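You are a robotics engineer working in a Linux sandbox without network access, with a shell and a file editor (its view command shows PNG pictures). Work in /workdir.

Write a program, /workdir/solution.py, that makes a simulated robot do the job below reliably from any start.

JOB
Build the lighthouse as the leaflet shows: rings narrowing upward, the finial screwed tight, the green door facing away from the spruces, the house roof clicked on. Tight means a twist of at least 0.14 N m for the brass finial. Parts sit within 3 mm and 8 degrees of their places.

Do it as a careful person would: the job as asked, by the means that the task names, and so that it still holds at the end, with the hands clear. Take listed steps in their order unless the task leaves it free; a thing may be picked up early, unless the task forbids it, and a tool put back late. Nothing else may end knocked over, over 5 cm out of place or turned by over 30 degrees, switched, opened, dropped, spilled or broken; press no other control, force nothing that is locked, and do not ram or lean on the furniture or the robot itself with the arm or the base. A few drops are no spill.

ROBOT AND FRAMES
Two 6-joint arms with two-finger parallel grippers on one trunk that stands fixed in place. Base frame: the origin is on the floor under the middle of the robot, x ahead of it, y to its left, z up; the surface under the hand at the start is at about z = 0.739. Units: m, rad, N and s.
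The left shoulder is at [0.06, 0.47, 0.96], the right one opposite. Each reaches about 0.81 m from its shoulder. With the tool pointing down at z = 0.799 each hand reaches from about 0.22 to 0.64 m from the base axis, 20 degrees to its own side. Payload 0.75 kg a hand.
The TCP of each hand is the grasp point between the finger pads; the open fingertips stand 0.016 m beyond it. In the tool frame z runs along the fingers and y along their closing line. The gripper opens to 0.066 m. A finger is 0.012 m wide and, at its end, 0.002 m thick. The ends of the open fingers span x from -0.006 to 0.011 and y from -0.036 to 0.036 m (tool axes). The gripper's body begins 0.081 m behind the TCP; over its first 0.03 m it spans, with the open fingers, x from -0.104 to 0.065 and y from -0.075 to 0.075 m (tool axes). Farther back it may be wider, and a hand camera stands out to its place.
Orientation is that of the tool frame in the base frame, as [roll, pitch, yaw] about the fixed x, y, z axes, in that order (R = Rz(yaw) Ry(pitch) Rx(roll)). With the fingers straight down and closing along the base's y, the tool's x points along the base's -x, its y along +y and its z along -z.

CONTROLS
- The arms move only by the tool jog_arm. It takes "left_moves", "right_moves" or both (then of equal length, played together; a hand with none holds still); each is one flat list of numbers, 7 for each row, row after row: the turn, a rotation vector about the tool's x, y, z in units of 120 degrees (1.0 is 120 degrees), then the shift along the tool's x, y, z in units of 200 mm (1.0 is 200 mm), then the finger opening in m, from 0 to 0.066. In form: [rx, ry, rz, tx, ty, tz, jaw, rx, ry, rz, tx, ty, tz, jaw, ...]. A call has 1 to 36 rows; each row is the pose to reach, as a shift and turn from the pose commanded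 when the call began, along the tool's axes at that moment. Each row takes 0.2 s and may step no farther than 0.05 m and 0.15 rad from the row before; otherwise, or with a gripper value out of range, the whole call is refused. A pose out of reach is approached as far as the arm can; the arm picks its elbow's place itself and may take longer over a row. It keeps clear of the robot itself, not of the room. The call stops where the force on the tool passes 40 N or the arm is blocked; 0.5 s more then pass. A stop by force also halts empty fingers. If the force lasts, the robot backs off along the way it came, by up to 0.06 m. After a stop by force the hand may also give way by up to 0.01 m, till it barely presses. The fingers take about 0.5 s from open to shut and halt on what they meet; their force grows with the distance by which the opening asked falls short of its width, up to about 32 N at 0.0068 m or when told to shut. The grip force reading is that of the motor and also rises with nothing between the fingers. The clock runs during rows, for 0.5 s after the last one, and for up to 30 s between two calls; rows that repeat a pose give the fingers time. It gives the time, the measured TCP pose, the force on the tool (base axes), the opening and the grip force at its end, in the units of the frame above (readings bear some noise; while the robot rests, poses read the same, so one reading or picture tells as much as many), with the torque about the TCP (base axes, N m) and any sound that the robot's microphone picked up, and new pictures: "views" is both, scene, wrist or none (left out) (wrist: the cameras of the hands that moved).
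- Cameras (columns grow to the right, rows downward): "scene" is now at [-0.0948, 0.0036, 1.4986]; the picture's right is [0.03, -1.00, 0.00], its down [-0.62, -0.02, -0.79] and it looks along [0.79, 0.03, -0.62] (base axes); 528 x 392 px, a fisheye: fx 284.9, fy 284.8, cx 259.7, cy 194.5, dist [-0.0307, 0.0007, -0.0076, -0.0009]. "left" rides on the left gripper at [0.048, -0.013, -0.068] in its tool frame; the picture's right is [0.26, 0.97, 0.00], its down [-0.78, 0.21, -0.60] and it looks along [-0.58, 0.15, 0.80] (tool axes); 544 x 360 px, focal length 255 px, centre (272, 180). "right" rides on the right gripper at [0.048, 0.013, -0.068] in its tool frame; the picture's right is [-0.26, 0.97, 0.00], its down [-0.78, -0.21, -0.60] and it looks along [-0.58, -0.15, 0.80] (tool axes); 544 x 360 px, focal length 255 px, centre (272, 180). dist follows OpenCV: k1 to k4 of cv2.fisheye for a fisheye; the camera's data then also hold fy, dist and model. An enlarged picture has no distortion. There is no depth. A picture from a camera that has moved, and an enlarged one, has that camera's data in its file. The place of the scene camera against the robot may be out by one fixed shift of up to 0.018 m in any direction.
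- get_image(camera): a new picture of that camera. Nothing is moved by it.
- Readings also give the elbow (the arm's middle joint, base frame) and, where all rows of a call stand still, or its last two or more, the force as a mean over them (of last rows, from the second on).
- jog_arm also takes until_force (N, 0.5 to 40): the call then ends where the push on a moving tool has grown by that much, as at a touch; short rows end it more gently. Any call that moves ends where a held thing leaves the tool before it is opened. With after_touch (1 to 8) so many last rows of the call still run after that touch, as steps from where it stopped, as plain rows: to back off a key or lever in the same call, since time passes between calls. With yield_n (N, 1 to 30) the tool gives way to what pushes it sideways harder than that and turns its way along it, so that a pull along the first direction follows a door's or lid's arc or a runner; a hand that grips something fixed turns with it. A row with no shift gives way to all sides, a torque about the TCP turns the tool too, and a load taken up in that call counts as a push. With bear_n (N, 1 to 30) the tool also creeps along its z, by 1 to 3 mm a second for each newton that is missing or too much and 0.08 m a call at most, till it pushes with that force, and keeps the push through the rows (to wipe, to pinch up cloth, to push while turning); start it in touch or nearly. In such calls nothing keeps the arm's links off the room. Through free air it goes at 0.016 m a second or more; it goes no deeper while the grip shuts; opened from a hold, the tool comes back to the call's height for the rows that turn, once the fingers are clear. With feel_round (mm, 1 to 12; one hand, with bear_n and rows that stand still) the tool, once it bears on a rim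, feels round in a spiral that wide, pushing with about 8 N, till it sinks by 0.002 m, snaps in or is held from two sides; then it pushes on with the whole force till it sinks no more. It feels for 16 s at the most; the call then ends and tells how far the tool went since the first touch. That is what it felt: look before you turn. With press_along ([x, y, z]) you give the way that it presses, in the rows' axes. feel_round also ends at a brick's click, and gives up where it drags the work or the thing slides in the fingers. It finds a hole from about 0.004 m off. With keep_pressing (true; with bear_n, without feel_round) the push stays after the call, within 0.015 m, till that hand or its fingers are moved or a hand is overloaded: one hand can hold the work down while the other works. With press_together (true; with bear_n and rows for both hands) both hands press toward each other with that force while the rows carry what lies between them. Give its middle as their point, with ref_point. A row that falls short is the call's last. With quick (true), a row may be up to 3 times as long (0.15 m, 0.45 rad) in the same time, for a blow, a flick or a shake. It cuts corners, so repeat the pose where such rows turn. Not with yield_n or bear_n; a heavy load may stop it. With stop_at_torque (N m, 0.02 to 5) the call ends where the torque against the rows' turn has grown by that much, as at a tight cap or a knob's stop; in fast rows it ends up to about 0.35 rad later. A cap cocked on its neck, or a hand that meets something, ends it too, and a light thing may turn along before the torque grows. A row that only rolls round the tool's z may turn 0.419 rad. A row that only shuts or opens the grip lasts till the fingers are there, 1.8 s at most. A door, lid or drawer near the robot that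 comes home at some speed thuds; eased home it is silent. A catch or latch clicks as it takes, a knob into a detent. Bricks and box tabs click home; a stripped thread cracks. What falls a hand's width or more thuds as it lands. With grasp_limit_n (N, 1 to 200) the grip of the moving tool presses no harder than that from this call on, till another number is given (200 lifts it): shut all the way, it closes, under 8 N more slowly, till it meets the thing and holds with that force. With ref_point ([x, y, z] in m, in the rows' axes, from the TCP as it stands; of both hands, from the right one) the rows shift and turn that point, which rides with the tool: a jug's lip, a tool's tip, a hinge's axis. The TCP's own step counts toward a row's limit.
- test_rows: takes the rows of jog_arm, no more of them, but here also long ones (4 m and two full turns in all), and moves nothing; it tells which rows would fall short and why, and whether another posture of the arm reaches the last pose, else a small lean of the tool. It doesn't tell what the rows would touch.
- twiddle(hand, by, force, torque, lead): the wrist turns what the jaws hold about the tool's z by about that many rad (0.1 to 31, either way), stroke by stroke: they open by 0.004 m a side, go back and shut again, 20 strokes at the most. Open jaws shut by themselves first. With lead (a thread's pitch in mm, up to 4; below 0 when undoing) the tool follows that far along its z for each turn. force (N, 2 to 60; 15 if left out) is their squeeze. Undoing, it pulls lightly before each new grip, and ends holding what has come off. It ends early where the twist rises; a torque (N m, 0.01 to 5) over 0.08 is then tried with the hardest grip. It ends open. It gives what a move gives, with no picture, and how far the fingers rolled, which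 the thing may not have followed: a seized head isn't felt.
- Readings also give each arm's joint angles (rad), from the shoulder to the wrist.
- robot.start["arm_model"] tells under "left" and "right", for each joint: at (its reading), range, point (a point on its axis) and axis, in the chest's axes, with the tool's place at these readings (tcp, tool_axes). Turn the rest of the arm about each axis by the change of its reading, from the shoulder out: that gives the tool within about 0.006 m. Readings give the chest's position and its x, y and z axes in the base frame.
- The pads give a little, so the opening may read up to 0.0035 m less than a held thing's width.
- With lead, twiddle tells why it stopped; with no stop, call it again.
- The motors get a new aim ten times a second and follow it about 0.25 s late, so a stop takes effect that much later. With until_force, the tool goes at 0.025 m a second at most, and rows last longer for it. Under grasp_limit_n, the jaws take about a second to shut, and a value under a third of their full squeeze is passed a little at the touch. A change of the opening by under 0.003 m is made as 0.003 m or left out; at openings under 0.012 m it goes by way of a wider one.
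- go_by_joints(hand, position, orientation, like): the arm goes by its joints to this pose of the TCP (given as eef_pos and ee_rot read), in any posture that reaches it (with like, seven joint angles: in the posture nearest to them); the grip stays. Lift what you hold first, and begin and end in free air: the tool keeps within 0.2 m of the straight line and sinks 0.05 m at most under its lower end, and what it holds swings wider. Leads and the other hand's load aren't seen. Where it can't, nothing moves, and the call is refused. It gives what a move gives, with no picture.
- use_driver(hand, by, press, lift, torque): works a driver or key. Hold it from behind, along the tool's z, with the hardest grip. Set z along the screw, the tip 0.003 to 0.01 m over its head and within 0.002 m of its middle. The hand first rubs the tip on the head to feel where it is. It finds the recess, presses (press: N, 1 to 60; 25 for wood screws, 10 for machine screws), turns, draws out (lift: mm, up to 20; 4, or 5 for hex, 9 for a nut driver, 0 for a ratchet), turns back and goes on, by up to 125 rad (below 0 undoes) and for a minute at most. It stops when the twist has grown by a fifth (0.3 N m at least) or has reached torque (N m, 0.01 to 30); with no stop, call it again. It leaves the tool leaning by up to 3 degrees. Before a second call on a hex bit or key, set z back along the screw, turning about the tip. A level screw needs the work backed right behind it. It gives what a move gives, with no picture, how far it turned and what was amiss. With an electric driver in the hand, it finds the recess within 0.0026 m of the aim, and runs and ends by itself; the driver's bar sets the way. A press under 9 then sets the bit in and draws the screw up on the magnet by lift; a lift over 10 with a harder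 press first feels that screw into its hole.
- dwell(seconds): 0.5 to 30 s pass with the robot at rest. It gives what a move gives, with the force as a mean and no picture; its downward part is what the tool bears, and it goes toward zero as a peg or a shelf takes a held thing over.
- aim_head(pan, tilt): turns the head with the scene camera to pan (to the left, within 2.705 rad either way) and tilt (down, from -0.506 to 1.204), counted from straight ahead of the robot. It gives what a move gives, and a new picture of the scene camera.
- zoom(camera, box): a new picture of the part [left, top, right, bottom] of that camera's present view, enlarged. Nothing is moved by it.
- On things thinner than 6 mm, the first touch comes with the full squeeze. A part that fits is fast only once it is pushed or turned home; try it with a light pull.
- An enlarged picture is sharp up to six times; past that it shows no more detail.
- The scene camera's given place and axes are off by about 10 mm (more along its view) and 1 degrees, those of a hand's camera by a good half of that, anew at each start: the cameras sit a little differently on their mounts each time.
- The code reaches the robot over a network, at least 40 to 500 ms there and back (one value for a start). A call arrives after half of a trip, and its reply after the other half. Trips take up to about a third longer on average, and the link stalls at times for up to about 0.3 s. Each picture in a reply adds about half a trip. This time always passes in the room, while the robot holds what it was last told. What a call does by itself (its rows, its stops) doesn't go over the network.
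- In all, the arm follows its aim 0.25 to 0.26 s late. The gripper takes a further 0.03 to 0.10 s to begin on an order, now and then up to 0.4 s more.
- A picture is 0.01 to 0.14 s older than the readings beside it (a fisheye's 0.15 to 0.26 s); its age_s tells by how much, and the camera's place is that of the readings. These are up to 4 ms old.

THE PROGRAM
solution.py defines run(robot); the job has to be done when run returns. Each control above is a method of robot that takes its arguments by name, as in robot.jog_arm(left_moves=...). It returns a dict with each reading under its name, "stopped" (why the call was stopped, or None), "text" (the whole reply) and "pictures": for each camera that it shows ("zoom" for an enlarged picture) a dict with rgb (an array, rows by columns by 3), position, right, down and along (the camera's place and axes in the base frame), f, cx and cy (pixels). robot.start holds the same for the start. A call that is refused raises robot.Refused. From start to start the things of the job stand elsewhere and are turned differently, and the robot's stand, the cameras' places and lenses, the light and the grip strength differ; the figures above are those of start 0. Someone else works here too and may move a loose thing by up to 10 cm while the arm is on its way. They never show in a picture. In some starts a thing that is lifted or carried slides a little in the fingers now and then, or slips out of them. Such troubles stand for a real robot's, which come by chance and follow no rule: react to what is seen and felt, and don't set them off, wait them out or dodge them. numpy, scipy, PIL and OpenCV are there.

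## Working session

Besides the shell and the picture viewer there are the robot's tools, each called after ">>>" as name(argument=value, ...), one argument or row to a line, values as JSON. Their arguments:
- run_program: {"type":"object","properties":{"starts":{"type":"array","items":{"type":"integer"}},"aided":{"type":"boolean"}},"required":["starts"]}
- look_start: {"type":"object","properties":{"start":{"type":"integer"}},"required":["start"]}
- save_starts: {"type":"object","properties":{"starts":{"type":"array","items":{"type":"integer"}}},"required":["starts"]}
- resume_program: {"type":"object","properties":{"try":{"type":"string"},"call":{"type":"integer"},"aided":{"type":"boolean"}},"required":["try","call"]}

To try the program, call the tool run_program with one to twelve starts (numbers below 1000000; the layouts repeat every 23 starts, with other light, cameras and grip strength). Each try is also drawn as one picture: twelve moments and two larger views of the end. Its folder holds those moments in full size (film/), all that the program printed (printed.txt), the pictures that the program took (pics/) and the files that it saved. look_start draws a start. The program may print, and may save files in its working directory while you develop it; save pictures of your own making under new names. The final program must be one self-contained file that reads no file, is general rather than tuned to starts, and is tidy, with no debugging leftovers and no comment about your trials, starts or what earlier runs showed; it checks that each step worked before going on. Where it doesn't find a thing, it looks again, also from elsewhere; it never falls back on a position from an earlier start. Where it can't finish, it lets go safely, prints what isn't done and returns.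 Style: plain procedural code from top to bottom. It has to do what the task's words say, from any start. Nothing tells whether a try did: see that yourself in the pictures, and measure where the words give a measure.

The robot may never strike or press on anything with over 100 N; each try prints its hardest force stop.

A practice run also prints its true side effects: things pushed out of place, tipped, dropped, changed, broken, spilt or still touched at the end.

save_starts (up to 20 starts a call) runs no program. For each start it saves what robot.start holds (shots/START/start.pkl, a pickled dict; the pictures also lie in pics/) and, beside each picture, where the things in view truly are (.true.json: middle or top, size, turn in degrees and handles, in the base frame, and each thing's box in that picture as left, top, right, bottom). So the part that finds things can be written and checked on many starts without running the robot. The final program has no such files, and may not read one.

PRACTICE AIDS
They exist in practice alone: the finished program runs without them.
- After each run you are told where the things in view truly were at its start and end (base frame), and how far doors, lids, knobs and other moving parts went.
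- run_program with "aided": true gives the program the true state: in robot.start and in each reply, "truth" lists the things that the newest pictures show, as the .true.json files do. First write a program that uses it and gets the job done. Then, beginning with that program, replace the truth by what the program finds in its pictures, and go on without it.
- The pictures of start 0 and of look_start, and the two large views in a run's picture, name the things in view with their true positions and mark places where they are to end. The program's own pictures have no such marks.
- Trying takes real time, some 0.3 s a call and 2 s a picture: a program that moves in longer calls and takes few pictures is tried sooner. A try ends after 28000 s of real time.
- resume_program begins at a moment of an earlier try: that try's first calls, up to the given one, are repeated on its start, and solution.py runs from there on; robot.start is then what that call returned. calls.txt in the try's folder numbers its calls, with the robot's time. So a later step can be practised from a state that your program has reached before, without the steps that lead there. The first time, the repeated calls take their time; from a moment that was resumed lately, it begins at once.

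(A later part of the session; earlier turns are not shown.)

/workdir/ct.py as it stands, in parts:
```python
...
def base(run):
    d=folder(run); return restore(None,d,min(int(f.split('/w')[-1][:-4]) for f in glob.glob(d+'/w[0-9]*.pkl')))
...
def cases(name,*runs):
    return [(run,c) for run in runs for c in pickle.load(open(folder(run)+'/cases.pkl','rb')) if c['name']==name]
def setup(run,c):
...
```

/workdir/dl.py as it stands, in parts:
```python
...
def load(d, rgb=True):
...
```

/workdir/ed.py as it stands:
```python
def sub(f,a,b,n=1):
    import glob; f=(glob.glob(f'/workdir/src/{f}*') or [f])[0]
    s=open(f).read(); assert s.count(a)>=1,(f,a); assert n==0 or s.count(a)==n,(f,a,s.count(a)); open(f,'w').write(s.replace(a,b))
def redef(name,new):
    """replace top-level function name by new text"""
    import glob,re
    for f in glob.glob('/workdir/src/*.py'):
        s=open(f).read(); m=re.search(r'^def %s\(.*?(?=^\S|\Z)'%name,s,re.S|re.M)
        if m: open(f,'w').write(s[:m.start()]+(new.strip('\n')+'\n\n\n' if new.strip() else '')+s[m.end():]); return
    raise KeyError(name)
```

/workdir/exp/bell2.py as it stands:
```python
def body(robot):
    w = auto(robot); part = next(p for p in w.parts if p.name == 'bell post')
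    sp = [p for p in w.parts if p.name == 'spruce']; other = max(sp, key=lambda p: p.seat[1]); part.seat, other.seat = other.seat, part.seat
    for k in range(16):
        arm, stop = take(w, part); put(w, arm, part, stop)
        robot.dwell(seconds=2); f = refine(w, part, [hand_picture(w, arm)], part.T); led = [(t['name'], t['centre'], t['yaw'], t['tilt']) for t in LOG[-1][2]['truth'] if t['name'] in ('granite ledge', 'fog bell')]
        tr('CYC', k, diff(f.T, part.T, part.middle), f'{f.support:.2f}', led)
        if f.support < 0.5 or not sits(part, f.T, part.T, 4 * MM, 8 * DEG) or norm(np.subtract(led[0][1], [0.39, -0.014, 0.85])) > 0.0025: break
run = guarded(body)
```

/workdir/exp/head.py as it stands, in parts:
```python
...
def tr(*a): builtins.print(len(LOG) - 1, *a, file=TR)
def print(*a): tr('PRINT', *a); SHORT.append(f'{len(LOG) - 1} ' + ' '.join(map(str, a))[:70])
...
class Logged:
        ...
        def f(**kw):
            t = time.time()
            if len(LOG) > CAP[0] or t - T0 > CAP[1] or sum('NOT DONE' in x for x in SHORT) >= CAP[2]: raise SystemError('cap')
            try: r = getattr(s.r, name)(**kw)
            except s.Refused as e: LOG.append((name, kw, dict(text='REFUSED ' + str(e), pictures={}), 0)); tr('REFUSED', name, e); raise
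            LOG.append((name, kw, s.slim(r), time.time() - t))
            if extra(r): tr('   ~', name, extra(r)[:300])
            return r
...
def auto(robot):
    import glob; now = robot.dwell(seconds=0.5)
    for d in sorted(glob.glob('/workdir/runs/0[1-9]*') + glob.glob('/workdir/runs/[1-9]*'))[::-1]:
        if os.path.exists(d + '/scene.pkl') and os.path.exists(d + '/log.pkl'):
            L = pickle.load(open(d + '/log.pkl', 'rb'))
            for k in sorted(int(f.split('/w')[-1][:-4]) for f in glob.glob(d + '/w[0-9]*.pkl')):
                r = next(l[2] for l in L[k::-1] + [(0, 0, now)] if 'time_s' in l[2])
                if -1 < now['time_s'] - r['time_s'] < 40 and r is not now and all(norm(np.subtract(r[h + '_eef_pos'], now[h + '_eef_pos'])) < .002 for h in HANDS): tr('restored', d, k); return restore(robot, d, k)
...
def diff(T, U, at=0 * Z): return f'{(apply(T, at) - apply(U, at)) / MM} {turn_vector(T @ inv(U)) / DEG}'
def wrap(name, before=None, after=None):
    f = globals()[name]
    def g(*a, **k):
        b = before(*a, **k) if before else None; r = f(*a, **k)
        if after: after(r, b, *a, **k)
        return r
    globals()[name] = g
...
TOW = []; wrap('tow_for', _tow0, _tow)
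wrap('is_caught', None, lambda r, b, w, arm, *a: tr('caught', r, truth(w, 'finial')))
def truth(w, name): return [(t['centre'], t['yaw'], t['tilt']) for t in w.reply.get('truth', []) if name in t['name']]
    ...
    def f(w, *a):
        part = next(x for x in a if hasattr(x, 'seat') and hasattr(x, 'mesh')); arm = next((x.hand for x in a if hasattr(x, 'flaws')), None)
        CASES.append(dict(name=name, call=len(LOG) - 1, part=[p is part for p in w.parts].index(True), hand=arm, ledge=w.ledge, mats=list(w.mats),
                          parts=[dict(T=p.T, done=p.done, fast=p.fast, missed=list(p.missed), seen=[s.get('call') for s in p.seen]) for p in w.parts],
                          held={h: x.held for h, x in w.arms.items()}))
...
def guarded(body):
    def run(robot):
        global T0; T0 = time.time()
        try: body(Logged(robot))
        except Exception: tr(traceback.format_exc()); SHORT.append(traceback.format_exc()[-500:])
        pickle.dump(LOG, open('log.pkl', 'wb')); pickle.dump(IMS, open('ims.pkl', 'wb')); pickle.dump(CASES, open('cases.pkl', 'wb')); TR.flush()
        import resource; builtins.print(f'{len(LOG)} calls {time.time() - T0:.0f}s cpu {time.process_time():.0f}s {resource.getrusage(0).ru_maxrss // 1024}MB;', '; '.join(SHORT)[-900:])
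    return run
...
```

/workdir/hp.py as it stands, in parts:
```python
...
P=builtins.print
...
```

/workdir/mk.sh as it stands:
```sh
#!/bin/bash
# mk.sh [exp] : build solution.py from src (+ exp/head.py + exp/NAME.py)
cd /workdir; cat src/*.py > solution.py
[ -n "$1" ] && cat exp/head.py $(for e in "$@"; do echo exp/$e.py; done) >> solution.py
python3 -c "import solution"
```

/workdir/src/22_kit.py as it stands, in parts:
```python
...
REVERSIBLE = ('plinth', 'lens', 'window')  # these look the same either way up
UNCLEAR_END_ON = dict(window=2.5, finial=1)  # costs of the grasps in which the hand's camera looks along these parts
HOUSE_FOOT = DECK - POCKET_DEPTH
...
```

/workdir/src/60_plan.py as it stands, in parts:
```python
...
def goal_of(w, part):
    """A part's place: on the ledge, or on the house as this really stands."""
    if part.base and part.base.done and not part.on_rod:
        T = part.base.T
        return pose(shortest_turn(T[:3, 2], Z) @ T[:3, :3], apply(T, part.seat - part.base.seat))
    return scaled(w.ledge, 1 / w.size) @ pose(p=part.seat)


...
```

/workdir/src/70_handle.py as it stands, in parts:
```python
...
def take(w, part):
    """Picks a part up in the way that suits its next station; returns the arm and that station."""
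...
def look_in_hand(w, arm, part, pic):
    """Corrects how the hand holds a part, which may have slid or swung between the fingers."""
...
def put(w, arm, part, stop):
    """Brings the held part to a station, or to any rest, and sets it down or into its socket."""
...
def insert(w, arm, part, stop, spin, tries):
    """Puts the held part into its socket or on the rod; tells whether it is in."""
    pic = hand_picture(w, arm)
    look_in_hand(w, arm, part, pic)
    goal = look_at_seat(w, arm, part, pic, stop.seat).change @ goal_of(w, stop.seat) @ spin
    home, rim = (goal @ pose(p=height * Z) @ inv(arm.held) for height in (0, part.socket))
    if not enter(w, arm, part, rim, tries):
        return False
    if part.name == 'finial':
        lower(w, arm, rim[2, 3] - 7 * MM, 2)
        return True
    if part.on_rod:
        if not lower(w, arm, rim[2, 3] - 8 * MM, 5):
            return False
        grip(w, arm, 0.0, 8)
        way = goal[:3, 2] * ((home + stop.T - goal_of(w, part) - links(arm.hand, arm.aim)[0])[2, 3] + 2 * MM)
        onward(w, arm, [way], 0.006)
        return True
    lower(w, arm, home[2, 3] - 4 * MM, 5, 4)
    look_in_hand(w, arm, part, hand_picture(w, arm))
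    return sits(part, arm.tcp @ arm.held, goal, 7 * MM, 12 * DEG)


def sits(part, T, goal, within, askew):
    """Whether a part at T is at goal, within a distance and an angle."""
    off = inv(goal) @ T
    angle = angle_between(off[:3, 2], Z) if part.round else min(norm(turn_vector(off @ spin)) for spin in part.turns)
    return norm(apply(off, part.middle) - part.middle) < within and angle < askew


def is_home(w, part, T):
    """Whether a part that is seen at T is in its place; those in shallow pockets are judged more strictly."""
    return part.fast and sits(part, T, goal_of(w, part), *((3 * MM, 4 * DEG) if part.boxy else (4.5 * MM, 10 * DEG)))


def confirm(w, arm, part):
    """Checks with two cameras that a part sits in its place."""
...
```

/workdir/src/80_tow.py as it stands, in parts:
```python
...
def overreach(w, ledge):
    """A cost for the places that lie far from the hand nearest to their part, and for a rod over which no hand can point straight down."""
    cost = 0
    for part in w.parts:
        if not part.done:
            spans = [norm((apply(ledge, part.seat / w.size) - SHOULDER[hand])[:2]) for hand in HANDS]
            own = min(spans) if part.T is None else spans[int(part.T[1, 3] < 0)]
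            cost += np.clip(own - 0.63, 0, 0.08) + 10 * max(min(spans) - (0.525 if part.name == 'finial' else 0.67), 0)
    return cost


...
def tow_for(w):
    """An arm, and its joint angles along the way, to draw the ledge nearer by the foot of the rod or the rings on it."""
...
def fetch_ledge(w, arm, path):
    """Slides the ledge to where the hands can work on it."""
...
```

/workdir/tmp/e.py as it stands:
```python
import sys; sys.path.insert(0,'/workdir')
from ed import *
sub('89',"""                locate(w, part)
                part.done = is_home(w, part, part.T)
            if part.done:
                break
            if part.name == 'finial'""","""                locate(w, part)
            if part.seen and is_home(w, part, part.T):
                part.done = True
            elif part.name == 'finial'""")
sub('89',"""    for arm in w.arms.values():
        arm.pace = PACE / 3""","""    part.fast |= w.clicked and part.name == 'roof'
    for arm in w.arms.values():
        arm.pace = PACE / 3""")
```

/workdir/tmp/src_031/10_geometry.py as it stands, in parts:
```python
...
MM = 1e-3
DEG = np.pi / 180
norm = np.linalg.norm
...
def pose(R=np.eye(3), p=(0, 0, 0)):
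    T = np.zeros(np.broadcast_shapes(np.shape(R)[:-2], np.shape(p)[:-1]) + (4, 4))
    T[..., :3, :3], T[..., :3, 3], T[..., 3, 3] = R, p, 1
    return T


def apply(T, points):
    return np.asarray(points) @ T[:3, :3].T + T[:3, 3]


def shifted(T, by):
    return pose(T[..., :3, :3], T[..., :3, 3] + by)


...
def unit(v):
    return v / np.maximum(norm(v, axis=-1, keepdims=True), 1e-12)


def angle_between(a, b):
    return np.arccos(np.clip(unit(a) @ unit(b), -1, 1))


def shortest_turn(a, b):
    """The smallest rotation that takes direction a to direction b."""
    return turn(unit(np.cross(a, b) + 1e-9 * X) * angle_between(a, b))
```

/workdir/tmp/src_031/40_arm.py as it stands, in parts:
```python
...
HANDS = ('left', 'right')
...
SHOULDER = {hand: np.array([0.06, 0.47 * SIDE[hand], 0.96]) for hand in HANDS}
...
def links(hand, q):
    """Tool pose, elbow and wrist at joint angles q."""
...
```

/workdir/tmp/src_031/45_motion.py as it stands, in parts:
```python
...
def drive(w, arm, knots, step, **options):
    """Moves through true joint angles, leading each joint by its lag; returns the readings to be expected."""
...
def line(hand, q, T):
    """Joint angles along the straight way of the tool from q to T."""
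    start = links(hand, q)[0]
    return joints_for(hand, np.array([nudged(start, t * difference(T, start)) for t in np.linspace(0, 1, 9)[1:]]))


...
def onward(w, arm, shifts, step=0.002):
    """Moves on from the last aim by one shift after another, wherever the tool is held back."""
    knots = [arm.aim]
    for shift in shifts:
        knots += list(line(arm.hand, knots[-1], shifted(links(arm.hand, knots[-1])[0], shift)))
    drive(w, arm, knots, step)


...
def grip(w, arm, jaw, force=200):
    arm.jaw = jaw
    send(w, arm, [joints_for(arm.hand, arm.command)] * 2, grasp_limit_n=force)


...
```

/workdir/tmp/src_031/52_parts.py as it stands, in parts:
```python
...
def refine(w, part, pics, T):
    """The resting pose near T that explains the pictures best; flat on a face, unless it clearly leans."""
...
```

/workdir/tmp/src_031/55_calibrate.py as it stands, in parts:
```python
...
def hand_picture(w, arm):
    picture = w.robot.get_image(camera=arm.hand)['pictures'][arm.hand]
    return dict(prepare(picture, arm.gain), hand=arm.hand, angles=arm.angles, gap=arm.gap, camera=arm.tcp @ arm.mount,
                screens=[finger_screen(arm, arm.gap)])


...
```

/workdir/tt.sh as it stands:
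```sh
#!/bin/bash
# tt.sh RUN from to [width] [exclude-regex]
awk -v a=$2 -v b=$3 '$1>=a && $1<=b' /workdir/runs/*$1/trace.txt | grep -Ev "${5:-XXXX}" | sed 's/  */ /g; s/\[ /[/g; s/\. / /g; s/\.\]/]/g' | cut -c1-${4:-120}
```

```bash
cd /workdir && ./tt.sh 043_start42 260 300 130 | grep -v "seat" | cut -c1-130; python3 cp.py 043_start42 3 420 250:297 >/dev/null; python3 - <<'E'
import pickle
L=pickle.load(open('/workdir/runs/043_start42/log.pkl','rb'))
for k in range(288,297): r=L[k][2]; print(k,L[k][0],r.get('time_s'),r.get('right_eef_pos'),r.get('right_contact_force'),r.get('right_finger_gap'),[(x['centre'],x['yaw'],x['tilt']) for x in r.get('truth') or [] if x['name'] in('fog bell',)])
E
```

```text
260 on 15.0 [-0.5 -0.3 3.2] lag -1.7 F [1.3 0.8 -3.3]
261 on 25.0 [-0.9 -1 27.5] lag -2.4 F [-0.4 0.4 -3.2]
263 inhand [0.1 0 -0.9] [-0.2 -2.1 0 ] 0.75
265 inhand [0.1 0 -0.2] [0 -0 0] 0.79
265 enter q [1.01, 0.73, 1.3, -0.02, 1.15, -0.35] give 0.90
268 appr [0 -0.6 3.4] aim [0 0] rot [-0.2 0.1 0.1] F [-0.7 -2.5 1 ]
269 on -1.8 [0.7 0.7 2.4] lag 1.7 F [0.3 -1.6 1 ]
270 on -1.8 [1.1 0.3 0.8] lag 1.9 F [-2.4 -2.6 3.1]
271 on 0.0 [0.4 1 0.8] lag 1.9 F [-1.2 -1.3 1.7]
272 on -1.8 [0.5 1.1 0.7] lag 3.6 F [-2.3 -3.6 6.3]
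275 appr [0.6 2.1 2.4] aim [-0.3 1.2] rot [0.3 -0.2 -0 ] F [-0.3 -0.1 0.5]
276 on -1.8 [-0.2 2.1 1.3] lag 0.6 F [-1.3 -3.6 3.5]
277 on 0.0 [-0.2 1 -0.1] lag -0.8 F [-1.5 -3.2 0.9]
278 on -1.8 [0.2 0.9 -0.2] lag 0.9 F [-1.8 -3.3 3.4]
279 on -1.8 [0.3 1.4 -0.7] lag 2.2 F [-2 -1.7 7.1]
282 appr [0.3 -1.5 1.5] aim [0.2 -1.1] rot [0.1 0.1 -0.3] F [1.5 0.8 1.6]
283 on -1.8 [0.3 -0.6 0.8] lag 0.0 F [2.4 2 13.1]
284 on 0.0 [-0.3 -0 0 ] lag -0.7 F [-3.3 -3.2 2.1]
285 on -1.8 [-0.3 0.6 -0.8] lag 0.3 F [-1.3 1 3 ]
286 on -1.8 [-0.2 0.8 -1.1] lag 1.8 F [-0.6 0.1 3.5]
287 on -1.8 [-0.2 0.7 -4.8] lag -0.1 F [0.9 1.6 2.5]
288 on -1.8 [-0.3 0.8 -6.2] lag 0.3 F [-0.2 1.6 2.1]
289 on -3.6 [-0.2 0.7 -10.2] lag -0.1 F [-0.9 0.7 3.6]
290 on -3.6 [0 0.9 -10.3] lag 3.3 F [-1.1 -0.9 12.2]
291 inhand [0.3 -0 -0.4] [0.2 2.9 -0 ] 0.82
291 sits True [0.1 0.7 1.6] [-2.7 -0.1 0.1]
291 let go [-0.2 2 3.3] rot [0.2 -0.6 0.1] F [-1.1 -0.9 12.2] M [-0.06, 0.18, -0.03] roll -0.023 gap 15.0 grip 33.5
293 grip 0.03692693920780879 () gap 37.1 off [-0.2 0.1 -0.2] F [-1 -1.7 -0 ]
296 inspect [1 2.3 7 ] [45.7 171.7 24.9] 0.07 tilt 164
296 CYC 7 [1 2.3 7 ] [45.7 171.7 24.9] 0.07 [('granite ledge', [0.39, -0.014, 0.85], 138.0, 0)]
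288 jog_arm 951.6 [0.3415, -0.0371, 0.7847] [-0.2, 1.6, 2.1] 0.015 []
289 jog_arm 953.0 [0.3417, -0.0372, 0.7807] [-0.9, 0.7, 3.6] 0.015 []
290 jog_arm 954.4 [0.3419, -0.037, 0.7806] [-1.1, -0.9, 12.2] 0.015 []
291 get_image None None None None []
292 jog_arm 956.0 [0.3418, -0.0368, 0.7808] [-0.9, -1.4, 1.7] 0.015 []
293 jog_arm 957.5 [0.3418, -0.0368, 0.7808] [-1.3, -2.2, -0.3] 0.0371 []
294 jog_arm 960.7 [0.3398, -0.0349, 0.8281] [-0.3, -0.4, -2.0] 0.0371 []
295 dwell 963.5 [0.3398, -0.0349, 0.8282] [0.2, -0.5, -1.6] 0.0371 []
296 get_image None None None None []
```

View /workdir/tmp/a.png

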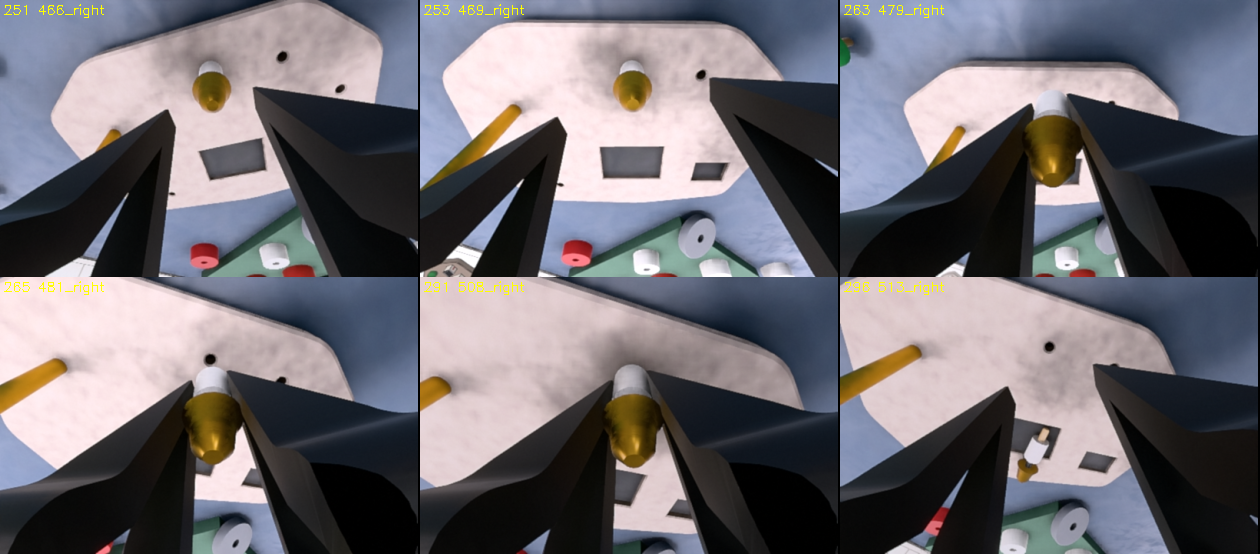

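```bash
cd /workdir; python3 - <<'E'
from ed import *
sub('70_handle','''    look_in_hand(w, arm, part, hand_picture(w, arm))
    return sits(part, arm.tcp @ arm.held, goal, 7 * MM, 12 * DEG)
''','''    look_in_hand(w, arm, part, hand_picture(w, arm))
    seated = sits(part, arm.tcp @ arm.held, goal, 7 * MM, 12 * DEG)
    return seated and (part.name != 'bell post' or straighten(w, arm, part, goal[:3, 2]))


def straighten(w, arm, part, up):
    """Rights a peg that is cocked in its hole, lest it spring out when let go; tells whether it stands straight."""
    for slack in np.linspace(0.8, 1.5, 8) * DEG:
        T = arm.tcp @ arm.held
        if angle_between(T[:3, 2], up) < slack:
            return True
        pivot = apply(T, part.socket / 2 * Z)
        righted = pose(shortest_turn(T[:3, 2], up), pivot - MM * Z) @ shifted(arm.tcp, -pivot)
        drive(w, arm, [arm.q, *line(arm.hand, arm.q, righted)], MM)
        look_in_hand(w, arm, part, hand_picture(w, arm))
    return False
''')
sub('exp/head.py',"wrap('is_caught'","wrap('straighten', lambda w, arm, part, up: angle_between((arm.tcp @ arm.held)[:3, 2], up), lambda r, b, w, arm, part, up: tr('straightened', r, f'{b / DEG:.1f} > {angle_between((arm.tcp @ arm.held)[:3, 2], up) / DEG:.1f}'))\nwrap('is_caught'")
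sub('exp/bell2.py',"def body(robot):\n","""_st = straighten; N = [0]
def straighten(w, arm, part, up):
    N[0] += 1; onward(w, arm, [(-1) ** N[0] * 3.5 * MM * unit(arm.tcp[:3, 0] * [1, 1, 0])]); look_in_hand(w, arm, part, hand_picture(w, arm)); return _st(w, arm, part, up)
def body(robot):
""")
E
./mk.sh bell2
```

```text
(no output)
```

>>> resume_program(
  try="031_start42",
  call=168,
  aided=true,
)

```text
start 42: the program ran to its end; ended at 1492 s after 584 calls; force stops 0; side effects: none; picture: runs/044_start42/film.png
truly, at the start (base frame, m): granite ledge middle [0.523, -0.04, 0.85], turned -174.0 degrees; tower plinth middle [0.422, 0.166, 0.762], turned -111.0 degrees; large red ring middle [0.548, 0.265, 0.768], turned -88.0 degrees; large white ring middle [0.393, 0.405, 0.751], turned 11.0 degrees; medium red ring middle [0.599, 0.107, 0.751], turned 152.0 degrees; medium white ring middle [0.453, 0.269, 0.768], turned -54.0 degrees; small red ring middle [0.607, 0.345, 0.768], turned 102.0 degrees; small white ring middle [0.511, 0.17, 0.768], turned -176.0 degrees; railed gallery middle [0.545, 0.345, 0.768], turned -88.0 degrees; amber lens middle [0.38, -0.253, 0.752], turned 73.0 degrees; lantern window middle [0.424, -0.342, 0.754], turned -45.0 degrees; lantern dome middle [0.612, 0.226, 0.768], turned 154.0 degrees; keeper house middle [0.547, -0.249, 0.775], turned 20.0 degrees; brick chimney middle [0.453, -0.285, 0.774], turned -106.0 degrees; oil shed middle [0.633, -0.46, 0.759], turned 13.0 degrees; toy spruce middle [0.598, -0.185, 0.776], turned 25.0 degrees
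truly, at the end (base frame, m): granite ledge middle [0.39, -0.014, 0.85], turned 138.0 degrees; tower plinth middle [0.422, 0.166, 0.762], turned -111.0 degrees; large red ring middle [0.548, 0.265, 0.768], turned -88.0 degrees; large white ring middle [0.393, 0.405, 0.751], turned 11.0 degrees; medium red ring middle [0.599, 0.107, 0.751], turned 152.0 degrees; medium white ring middle [0.453, 0.269, 0.768], turned -54.0 degrees; small red ring middle [0.607, 0.345, 0.768], turned 102.0 degrees; small white ring middle [0.511, 0.17, 0.768], turned -176.0 degrees; railed gallery middle [0.545, 0.345, 0.768], turned -88.0 degrees; amber lens middle [0.38, -0.253, 0.752], turned 73.0 degrees; lantern window middle [0.424, -0.342, 0.754], turned -45.0 degrees; lantern dome middle [0.612, 0.226, 0.768], turned 154.0 degrees; keeper house middle [0.547, -0.249, 0.775], turned 20.0 degrees; toy spruce middle [0.435, -0.189, 0.776], turned -57.0 degrees; toy spruce middle [0.667, -0.345, 0.782], turned -88.0 degrees; fog bell middle [0.344, -0.05, 0.779], turned 52.0 degrees
585 calls 1176s cpu 171s 234MB;
```

```bash
cd /workdir && ./tt.sh 044_start42 0 600 170 | grep "CYC\|let go\|straightened\|PRINT" | awk '/PRINT/{print;next} /let go/{sub(/.* F /,"F "); sub(/ M .*gap/," gap"); sub(/grip.*/,""); l=$0; next} /straightened/{s=s" "$3" "$4">"$6; next} {sub(/\[\(.*/,""); print s, l, "=>", $0; s=""}' | cut -c1-150
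```

```text
 True 3.3>0.7 F [1.8 4.1 -1.8] gap 15.3  => 37 CYC 0 [-0.4 -0.1 1 ] [-0 0 -2] 0.77 
 True 0.5>0.5 F [3.1 3.6 2.3] gap 15.0  => 70 CYC 1 [-0.6 0 0.8] [-0 0 2.2] 0.82 
 True 3.5>0.3 F [3.3 4.1 -1 ] gap 15.0  => 111 CYC 2 [-0 -0.3 0.9] [-0 -0 7.2] 0.85 
 True 0.6>0.6 F [5 6.7 -3.1] gap 15.3  => 142 CYC 3 [-0.2 -0.1 0.7] [-0 -0 0.5] 0.82 
 True 5.0>0.5 F [1.9 4.7 -1.5] gap 15.0  => 178 CYC 4 [-0.1 0.2 1.2] [-0 -0 -2.7] 0.87 
 True 0.7>0.7 F [2 4.9 0.1] gap 14.6  => 223 CYC 5 [-0.1 -0 -0.6] [0 0.1 0.3] 0.86 
 True 5.4>0.1 F [3.2 5.1 -2.6] gap 15.3  => 260 CYC 6 [-0 -0.3 1 ] [-0 0 4.3] 0.87 
 True 0.7>0.7 F [2.1 5 -0.5] gap 14.6  => 292 CYC 7 [0.2 0 0.9] [-0 -0 2.9] 0.84 
 True 3.9>0.1 F [2.9 4 -1.6] gap 15.0  => 327 CYC 8 [0.2 -0.2 1.3] [-0 -0 1.9] 0.86 
 True 0.7>0.7 F [-0.2 1.1 5.2] gap 14.3  => 361 CYC 9 [0.3 0.4 0.6] [0 0 6.6] 0.87 
 True 1.7>0.2 F [1.7 5.9 -2.5] gap 15.0  => 400 CYC 10 [-0.3 -0.2 0.8] [-0 -0 -1.6] 0.84 
 True 0.4>0.4 F [2.6 3 0.9] gap 15.0  => 433 CYC 11 [-0.2 0.5 1.4] [-0 -0 1.9] 0.86 
 True 0.6>0.6 F [-6.6 -7.3 7.1] gap 15.0  => 481 CYC 12 [0 0.2 0.8] [-0 -0 4.8] 0.86 
 True 0.2>0.2 F [4.4 5.7 0.5] gap 15.0  => 514 CYC 13 [-0.4 -0.2 0.7] [-0 -0 -10.5] 0.84 
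 True 1.6>0.2 F [2.2 5.5 -0.2] gap 14.6  => 549 CYC 14 [0.4 -0.2 0.4] [-0 -0 -1.1] 0.83 
 True 0.1>0.1 F [2.5 6.1 0.2] gap 15.3  => 584 CYC 15 [0 -0.3 0.6] [-0 -0 3.2] 0.87 
```

```bash
cd /workdir; cat > exp/bell2.py <<'E'
def body(robot):
    w = auto(robot); part = next(p for p in w.parts if p.name == 'bell post'); costs = part.costs
    for k in range(12):
        part.costs = costs - 5 + 20 * (np.abs(np.arccos(-part.grasps[:, 2, 2]) / DEG - (37.5, 52.5)[k % 2]) > 8)
        arm, stop = take(w, part); put(w, arm, part, stop)
        robot.dwell(seconds=2); f = refine(w, part, [hand_picture(w, arm)], part.T); led = [(t['name'], t['centre'], t['yaw'], t['tilt']) for t in LOG[-1][2]['truth'] if t['name'] in ('granite ledge', 'fog bell')]
        tr('CYC', k, diff(f.T, part.T, part.middle), f'{f.support:.2f}', led)
        if f.support < 0.5 or not sits(part, f.T, part.T, 4 * MM, 8 * DEG) or norm(np.subtract(led[0][1], [0.39, -0.014, 0.85])) > 0.0035: break
run = guarded(body)
E
./mk.sh bell2
```

```text
(no output)
```

>>> resume_program(
  try="031_start42",
  call=168,
  aided=true,
)

```text
start 42: the program ran to its end; ended at 524 s after 63 calls; force stops 0; side effects: none; picture: runs/045_start42/film.png
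truly, at the start (base frame, m): granite ledge middle [0.523, -0.04, 0.85], turned -174.0 degrees; tower plinth middle [0.422, 0.166, 0.762], turned -111.0 degrees; large red ring middle [0.548, 0.265, 0.768], turned -88.0 degrees; large white ring middle [0.393, 0.405, 0.751], turned 11.0 degrees; medium red ring middle [0.599, 0.107, 0.751], turned 152.0 degrees; medium white ring middle [0.453, 0.269, 0.768], turned -54.0 degrees; small red ring middle [0.607, 0.345, 0.768], turned 102.0 degrees; small white ring middle [0.511, 0.17, 0.768], turned -176.0 degrees; railed gallery middle [0.545, 0.345, 0.768], turned -88.0 degrees; amber lens middle [0.38, -0.253, 0.752], turned 73.0 degrees; lantern window middle [0.424, -0.342, 0.754], turned -45.0 degrees; lantern dome middle [0.612, 0.226, 0.768], turned 154.0 degrees; keeper house middle [0.547, -0.249, 0.775], turned 20.0 degrees; brick chimney middle [0.453, -0.285, 0.774], turned -106.0 degrees; oil shed middle [0.633, -0.46, 0.759], turned 13.0 degrees; toy spruce middle [0.598, -0.185, 0.776], turned 25.0 degrees
truly, at the end (base frame, m): granite ledge middle [0.404, -0.01, 0.85], turned 137.0 degrees; tower plinth middle [0.422, 0.166, 0.762], turned -111.0 degrees; large red ring middle [0.548, 0.265, 0.768], turned -88.0 degrees; large white ring middle [0.393, 0.405, 0.751], turned 11.0 degrees; medium red ring middle [0.599, 0.107, 0.751], turned 152.0 degrees; medium white ring middle [0.453, 0.269, 0.768], turned -54.0 degrees; small red ring middle [0.607, 0.345, 0.768], turned 102.0 degrees; small white ring middle [0.511, 0.17, 0.768], turned -176.0 degrees; railed gallery middle [0.545, 0.345, 0.768], turned -88.0 degrees; lantern dome middle [0.612, 0.226, 0.768], turned 154.0 degrees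; keeper house middle [0.547, -0.249, 0.775], turned 20.0 degrees; oil shed middle [0.633, -0.46, 0.759], turned 13.0 degrees; toy spruce middle [0.598, -0.185, 0.776], turned 25.0 degrees; toy spruce middle [0.435, -0.189, 0.776], turned -57.0 degrees; toy spruce middle [0.667, -0.345, 0.782], turned -88.0 degrees; fog bell middle [0.471, -0.018, 0.779], turned -53.0 degrees
64 calls 146s cpu 14s 228MB;
```

```bash
cd /workdir && ./tt.sh 045_start42 0 900 170 | grep "CYC\|let go\|straightened\|PRINT\|plan\|appr" | awk '/appr/{n++;next} /plan/{p=$NF;next} /PRINT/{print;next} /let go/{sub(/.* F /,"F "); sub(/ M .*gap/," gap"); sub(/grip.*/,""); l=$0; next} /straightened/{s=s" "$3" "$4">"$6; next} {sub(/\[\(.*/,""); print p, n, s, l, "=>", $0; s=""; n=0}' | cut -c1-150
```

```text
g0.1r-38>-37G0 4  True 2.3>0.6 F [-0.9 -1.3 1 ] gap 15.6  => 63 CYC 0 [-3.3 -6.9 3.2] [0 0 -0.8] 0.84 
```

```bash
cd /workdir && ./tt.sh 045_start42 10 70 120 | cut -c1-120; python3 - <<'E'
import pickle
L=pickle.load(open('runs/045_start42/log.pkl','rb'))
print([(k,[(x['centre'],x['yaw']) for x in l[2].get('truth') or [] if x['name'] in('granite ledge',)]) for k,l in enumerate(L) if l[2]['pictures']])
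E
```

```text
10 on 15.0 [698.5 -417.3 782.4] lag -7.4 F [5.9 0.4 -2.6]
11 on 25.0 [696.8 -416.7 804.7] lag -10.1 F [1.1 0.1 -2.3]
13 inhand [0.8 0.1 -0.8] [-0.9 -0 0.7] 0.76
13 seat [-0.1 -0.2 0.4] [0 0 -0] [(209, 0.98)]
15 inhand [0 -0.1 0 ] [-0 0.5 0 ] 0.76
15 seat [-0 0.1 0.7] [-0 0 -0] [(217, 0.98)]
15 enter q [1.05, 0.98, 0.95, -0.71, 1.11, 1.54] give 1.33
18 appr [-0.7 1.7 3.6] aim [0 0] rot [0.3 -0.2 0 ] F [-0.2 -0.3 1.4]
19 on -2.7 [-1.1 1 0.7] lag 0.8 F [-3 -2.9 1 ]
20 on -2.6 [-0.9 1.1 -1.3] lag 1.5 F [-2.8 -6.2 0.8]
21 on -2.6 [-0.6 1.2 -1.3] lag 4.1 F [-4.8 -7.6 3.7]
22 on 0.0 [2 1.1 -1.5] lag 4.0 F [-4.7 -7 2.6]
23 on -2.7 [2.5 1.1 -1.7] lag 6.4 F [-2.4 -4.4 4.9]
26 appr [-0.6 3 4 ] aim [-0.4 1.1] rot [-0 0.1 0.1] F [-0.8 -1.2 1.5]
27 on -2.7 [0.2 4.2 1.4] lag 1.6 F [0.2 0.4 0.7]
28 on -2.7 [-0.2 3.7 -0.4] lag 2.5 F [0.4 2.9 3.6]
29 on 0.0 [-0.3 3.1 -0.6] lag 2.2 F [0.7 1.8 3 ]
30 on -2.7 [1 2.9 -0.9] lag 4.6 F [-0.7 -1 4.8]
33 appr [2.2 1.5 6.3] aim [0.3 -1.1] rot [0.6 -0.3 -0.1] F [-2.9 -6.2 1 ]
34 on -2.7 [2.3 1.5 2.8] lag 3.0 F [-0.5 -2 0.7]
35 on -2.7 [2.2 1.7 0.8] lag 3.6 F [-0.8 -0.6 0.1]
36 on -2.7 [2 1.4 -0.9] lag 4.6 F [-3.1 -4.5 3.2]
37 on 0.0 [4.2 2.6 -1.3] lag 4.2 F [1.8 1.5 7.2]
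39 on 11.5 [0.9 -2.2 21.2] lag -2.2 F [0.3 0.6 -2.8]
40 inhand [1 -0 -2.2] [0.2 9.7 -0.4] 0.78
40 seat [-0.3 0 0.5] [-0 0 -0] [(212, 0.98)]
42 inhand [0 0 -0.1] [-0.1 0.6 0.1] 0.80
42 seat [-0.3 0.1 0.2] [-0.1 0 0 ] [(199, 0.98)]
42 enter q [1.09, 1.0, 1.0, -0.93, 1.09, 1.73] give 1.35
45 appr [0.7 1.1 4.8] aim [0 0] rot [0.5 -0.1 -0.4] F [-2 -2.7 1.5]
46 on -2.7 [0.7 1.4 3.7] lag 3.9 F [-1.7 -2.7 1.5]
47 on -2.7 [0.6 1.4 -0.3] lag 2.6 F [-3.2 -3.7 3.1]
48 on 0.0 [1.1 0.6 -2.8] lag 0.0 F [-0.5 0.6 0.2]
49 on -2.7 [1.3 0.5 -3.1] lag 2.4 F [0.4 1.4 0.9]
50 on -2.7 [1.6 -0.1 -4.6] lag 3.6 F [-1.8 -4.2 1.2]
51 on -2.7 [1.6 0.5 -7.3] lag 3.6 F [-3.3 -5.5 2.1]
52 on -5.3 [1.3 0.4 -9.6] lag 6.7 F [-2.6 -3.3 2.2]
53 on -5.3 [1.5 0.4 -11.3] lag 10.2 F [-8.3 -10.8 8.1]
54 inhand [0.4 -0 -0.6] [0.2 2.7 -0.3] 0.74
54 sits True [0.8 0.5 0.3] [0.5 2.2 -0.1]
56 inhand [0.1 0 -0.3] [-0.1 1.3 0.1] 0.72
58 inhand [0 0 -0.1] [0 0.5 -0 ] 0.71
58 straightened True 2.3 > 0.6
58 let go [-0.2 -0.1 2.2] rot [0.4 -0.2 -0.1] F [-0.9 -1.3 1 ] M [0.11, 0.02, 0.09] roll -0.027 gap 15.6 grip 32.9
60 grip 0.04892693920780879 () gap 48.6 off [-0 -0 -0.1] F [1.3 2.3 -0.9]
63 inspect [-3.3 -6.9 3.2] [0 0 -0.8] 0.84 tilt 0
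63 CYC 0 [-3.3 -6.9 3.2] [0 0 -0.8] 0.84 [('granite ledge', [0.403, -0.011, 0.85], 136.0, 0)]
63 sits False [-3.3 -6.9 3.2] [0 0 -0.8]
[(0, [([0.39, -0.014, 0.85], 138.0)]), (3, [([0.39, -0.014, 0.85], 138.0)]), (13, [([0.39, -0.014, 0.85], 138.0)]), (15, [([0.39, -0.014, 0.85], 138.0)]), (40, [([0.39, -0.014, 0.85], 138.0)]), (42, [([0.39, -0.014, 0.85], 138.0)]), (54, [([0.39, -0.014, 0.85], 138.0)]), (56, [([0.39, -0.014, 0.85], 138.0)]), (58, [([0.39, -0.014, 0.85], 138.0)]), (63, [([0.403, -0.011, 0.85], 136.0)])]
```

```bash
cd /workdir; python3 - <<'E'
from ed import *
sub('80_tow',"(0.525 if part.name == 'finial' else 0.67)","REACHES.get(part.name, 0.67)")
sub('80_tow',"SWAY = ","REACHES = {'finial': 0.525, 'bell post': 0.575}  # m from a shoulder, for the parts that want the hand upright\nSWAY = ")
sub('80_tow',"A cost for the places that lie far from the hand nearest to their part, and for a rod over which no hand can point straight down.","A cost for the places that lie far from the hand nearest to their part, and a higher one for those that no hand reaches well.")
E
cat > exp/bell2.py <<'E'
def body(robot):
    w = auto(robot); part = next(p for p in w.parts if p.name == 'bell post')
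    for _ in range(3):
        if tow := tow_for(w): fetch_ledge(w, *tow)
    first = None
    for k in range(16):
        arm, stop = take(w, part); put(w, arm, part, stop)
        robot.dwell(seconds=2); f = refine(w, part, [hand_picture(w, arm)], part.T); led = [(t['name'], t['centre'], t['yaw'], t['tilt']) for t in LOG[-1][2]['truth'] if t['name'] in ('granite ledge', 'fog bell')]
        tr('CYC', k, diff(f.T, part.T, part.middle), f'{f.support:.2f}', led); first = first or led[0][1]
        if f.support < 0.5 or not sits(part, f.T, part.T, 4 * MM, 8 * DEG) or norm(np.subtract(led[0][1], first)) > 0.0035: break
run = guarded(body)
E
cat > tmp/cyc.sh <<'E'
/workdir/tt.sh $1 0 900 170 | grep "CYC\|let go\|straightened\|PRINT\|plan\|appr\|tow" | awk '/appr/{n++;next} /plan/{p=$NF;next} /PRINT|tow/{print;next} /let go/{sub(/.* F /,"F "); sub(/ M .*gap/," gap"); sub(/grip.*/,""); l=$0; next} /straightened/{s=s" "$3" "$4">"$6; next} {sub(/\[\(.*/,""); print p, n, s, l, "=>", $0; s=""; n=0}' | cut -c1-150; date
E
./mk.sh bell2
```

```text
(no output)
```

>>> resume_program(
  try="031_start42",
  call=168,
  aided=true,
)

```text
start 42: the program ran to its end; ended at 502 s after 40 calls; force stops 0; side effects: none; picture: runs/046_start42/film.png
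truly, at the start (base frame, m): granite ledge middle [0.523, -0.04, 0.85], turned -174.0 degrees; tower plinth middle [0.422, 0.166, 0.762], turned -111.0 degrees; large red ring middle [0.548, 0.265, 0.768], turned -88.0 degrees; large white ring middle [0.393, 0.405, 0.751], turned 11.0 degrees; medium red ring middle [0.599, 0.107, 0.751], turned 152.0 degrees; medium white ring middle [0.453, 0.269, 0.768], turned -54.0 degrees; small red ring middle [0.607, 0.345, 0.768], turned 102.0 degrees; small white ring middle [0.511, 0.17, 0.768], turned -176.0 degrees; railed gallery middle [0.545, 0.345, 0.768], turned -88.0 degrees; amber lens middle [0.38, -0.253, 0.752], turned 73.0 degrees; lantern window middle [0.424, -0.342, 0.754], turned -45.0 degrees; lantern dome middle [0.612, 0.226, 0.768], turned 154.0 degrees; keeper house middle [0.547, -0.249, 0.775], turned 20.0 degrees; brick chimney middle [0.453, -0.285, 0.774], turned -106.0 degrees; oil shed middle [0.633, -0.46, 0.759], turned 13.0 degrees; toy spruce middle [0.598, -0.185, 0.776], turned 25.0 degrees
truly, at the end (base frame, m): granite ledge middle [0.39, -0.014, 0.85], turned 138.0 degrees; tower plinth middle [0.422, 0.166, 0.762], turned -111.0 degrees; large red ring middle [0.548, 0.265, 0.768], turned -88.0 degrees; large white ring middle [0.393, 0.405, 0.751], turned 11.0 degrees; medium red ring middle [0.599, 0.107, 0.751], turned 152.0 degrees; medium white ring middle [0.453, 0.269, 0.768], turned -54.0 degrees; small red ring middle [0.607, 0.345, 0.768], turned 102.0 degrees; small white ring middle [0.511, 0.17, 0.768], turned -176.0 degrees; railed gallery middle [0.545, 0.345, 0.768], turned -88.0 degrees; amber lens middle [0.38, -0.253, 0.752], turned 73.0 degrees; lantern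 dome middle [0.612, 0.226, 0.768], turned 154.0 degrees; keeper house middle [0.547, -0.249, 0.775], turned 20.0 degrees; oil shed middle [0.633, -0.46, 0.759], turned 13.0 degrees; toy spruce middle [0.598, -0.185, 0.776], turned 25.0 degrees; toy spruce middle [0.435, -0.189, 0.776], turned -57.0 degrees; toy spruce middle [0.667, -0.345, 0.782], turned -88.0 degrees
41 calls 113s cpu 22s 228MB;
```

```bash
cd /workdir && bash tmp/cyc.sh 046_start42; grep -m2 "grip 0.0 \|let go" runs/046_start42/trace.txt
```

```text
g0.1r23>22G0 1  True 1.2>0.6 F [3.7 7.3 0.5] gap 15.0  => 40 CYC 0 [-0.9 -0.6 -4.1] [-2.5 6 2.8] 0.75 
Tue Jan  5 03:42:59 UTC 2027
14 grip 0.0 () gap 15.0 off [ 0.8 -0.4  1.3] F [-0.2  0.1  0.8]
35 let go [-0.2 -0.3  1.6] rot [-0.1 -0.2 -0.1] F [3.7 7.3 0.5] M [-0.12, 0.05, -0.07] roll -0.016 gap 15.0 grip 33.1
```

```bash
cd /workdir && python3 cp.py 046_start42 2 544 33:41 >/dev/null; ./tt.sh 046_start42 28 45 140; ls runs/046_start42/film | tail -4
```

```text
28 on -2.6 [0.5 -0.2 -1.8] lag 6.1 F [-6.4 -9.8 6.4]
29 on 0.0 [-0.2 -1.5 -9.1] lag -1.2 F [-3.1 -4.6 -0.5]
30 on -5.2 [-0.1 -1 -12 ] lag 1.1 F [-2.6 -4.4 1.3]
31 on -5.2 [0.2 -0.6 -12.1] lag 6.2 F [-5.2 -5.3 4 ]
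32 on -5.2 [0.6 -0.5 -12.4] lag 11.1 F [-10.3 -11.6 10.2]
33 inhand [0.2 0.1 -0.1] [-0.4 0.6 -0.2] 0.70
33 sits True [0.7 -0.7 -0.7] [-0.9 -0.8 -0.1]
35 inhand [-0 0.1 0.1] [-0.2 0.3 -0.1] 0.70
35 straightened True 1.2 > 0.6
35 let go [-0.2 -0.3 1.6] rot [-0.1 -0.2 -0.1] F [3.7 7.3 0.5] M [-0.12, 0.05, -0.07] roll -0.016 gap 15.0 grip 33.1
37 grip 0.040926939207808787 () gap 40.8 off [0.3 0.7 -1.8] F [-2.3 -3.8 -0.6]
40 inspect [-0.9 -0.6 -4.1] [-2.5 6 2.8] 0.75 tilt 7
40 CYC 0 [-0.9 -0.6 -4.1] [-2.5 6 2.8] 0.75 [('granite ledge', [0.39, -0.014, 0.85], 138.0, 0)]
40 sits False [-0.9 -0.6 -4.1] [-2.5 6 2.8]
08_484s.png
09_484s.png
10_502s.png
11_502s.png
```

View /workdir/tmp/a.png

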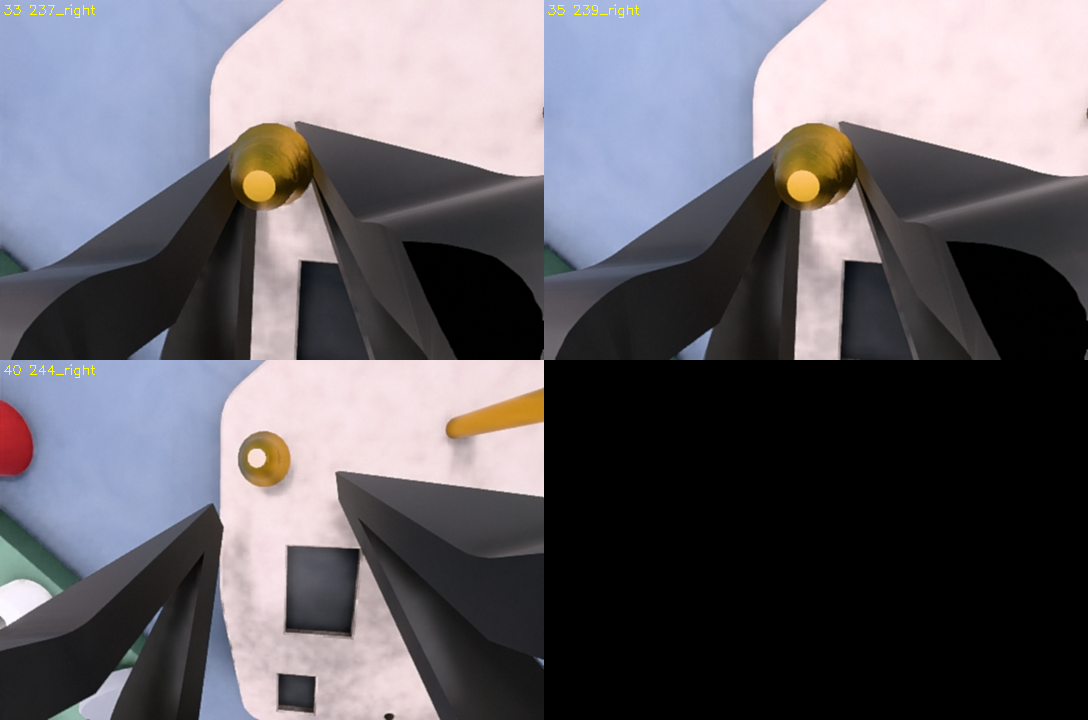

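```bash
cd /workdir && grep -n "UNCLEAR_END_ON" src/*.py && python3 - <<'E'
from ed import *
sub('22_kit',"UNCLEAR_END_ON = dict(window=2.5, finial=1)  # costs of the grasps in which the hand's camera looks along these parts","UNCLEAR_END_ON = {'bell post': 2, 'window': 2.5, 'finial': 1}  # costs of grasps in which the hand's camera looks along them")
E
./mk.sh bell2; cat > tmp/t6.py <<'E'
import sys,os; sys.path.insert(0,'/workdir')
from ct import *
for run in sys.argv[1:]:
    for r,c in [x for x in cases('take',run) if base(run).parts[x[1]['part']].name=='bell post'][:1]:
        w,arm,part=setup(r,c); t=S.tow_for(w)
        P(run,'over',round(overreach(w,w.ledge),2),[round(float(norm((goal_of(w,part)[:3,3]-SHOULDER[h])[:2])),3) for h in HANDS],t and np.diff(links(t[0].hand,t[1][[3,-1]])[0][:,:2,3],axis=0)/MM)
E
python3 tmp/t6.py 031_start42 031_start36 031_start35 031_start39 031_start38 031_start63 030_start41 030_start43 030_start37 030_start45
```

```text
src/22_kit.py:106:UNCLEAR_END_ON = dict(window=2.5, finial=1)  # costs of the grasps in which the hand's camera looks along these parts
src/22_kit.py:147:    costs += UNCLEAR_END_ON.get(name, 0) * (np.abs(grasps[:, 2, :3] @ [-0.55, 0, 0.83]) > 0.92)
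031_start42 over 0.62 [0.627, 0.61] None
031_start36 over 0.04 [0.508, 0.548] None
031_start35 over 0.03 [0.708, 0.468] None
031_start39 over 0.14 [0.697, 0.52] None
031_start38 over 0.0 [0.631, 0.477] None
031_start63 over 0.07 [0.685, 0.521] None
030_start41 over 0.0 [0.535, 0.53] None
030_start43 over 0.08 [0.542, 0.547] None
030_start37 over 0.15 [0.629, 0.584] None
030_start45 over 0.0 [0.678, 0.496] None
```

>>> resume_program(
  try="031_start36",
  call=175,
  aided=true,
)

```text
start 36: the program ran to its end; ended at 1446 s after 648 calls; force stops 0; side effects: none; picture: runs/047_start36/film.png
truly, at the start (base frame, m): granite ledge middle [0.477, 0.033, 0.844], turned -91.0 degrees; tower plinth middle [0.441, 0.228, 0.757], turned 22.0 degrees; large red ring middle [0.544, 0.317, 0.761], turned -94.0 degrees; large white ring middle [0.414, 0.412, 0.756], turned 34.0 degrees; medium red ring middle [0.631, 0.161, 0.744], turned -124.0 degrees; medium white ring middle [0.405, 0.328, 0.754], turned 74.0 degrees; small red ring middle [0.7, 0.375, 0.753], turned 68.0 degrees; small white ring middle [0.654, 0.242, 0.761], turned 59.0 degrees; railed gallery middle [0.55, 0.398, 0.761], turned -94.0 degrees; amber lens middle [0.341, -0.206, 0.746], turned 32.0 degrees; lantern window middle [0.346, -0.237, 0.747], turned 177.0 degrees; lantern dome middle [0.629, 0.311, 0.761], turned -94.0 degrees; keeper house middle [0.48, -0.182, 0.768], turned -70.0 degrees; brick chimney middle [0.425, -0.291, 0.767], turned -115.0 degrees; oil shed middle [0.504, -0.405, 0.752], turned 175.0 degrees; toy spruce middle [0.544, -0.136, 0.769], turned -43.0 degrees
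truly, at the end (base frame, m): granite ledge middle [0.378, 0.04, 0.844], turned -33.0 degrees; tower plinth middle [0.441, 0.228, 0.757], turned 22.0 degrees; large white ring middle [0.414, 0.412, 0.756], turned 34.0 degrees; medium red ring middle [0.631, 0.161, 0.744], turned -124.0 degrees; medium white ring middle [0.405, 0.328, 0.754], turned 74.0 degrees; small red ring middle [0.7, 0.375, 0.753], turned 68.0 degrees; small white ring middle [0.654, 0.242, 0.761], turned 59.0 degrees; amber lens middle [0.341, -0.206, 0.746], turned 32.0 degrees; lantern dome middle [0.629, 0.311, 0.761], turned -94.0 degrees; keeper house middle [0.48, -0.182, 0.768], turned -70.0 degrees; brick chimney middle [0.425, -0.291, 0.767], turned -115.0 degrees; oil shed middle [0.504, -0.405, 0.752], turned 175.0 degrees; toy spruce middle [0.456, 0.055, 0.779], turned -66.0 degrees; toy spruce middle [0.391, -0.124, 0.769], turned -7.0 degrees; toy spruce middle [0.418, 0.082, 0.779], turned 50.0 degrees; fog bell middle [0.297, 0.027, 0.772], turned 47.0 degrees
649 calls 1198s cpu 132s 244MB;
```

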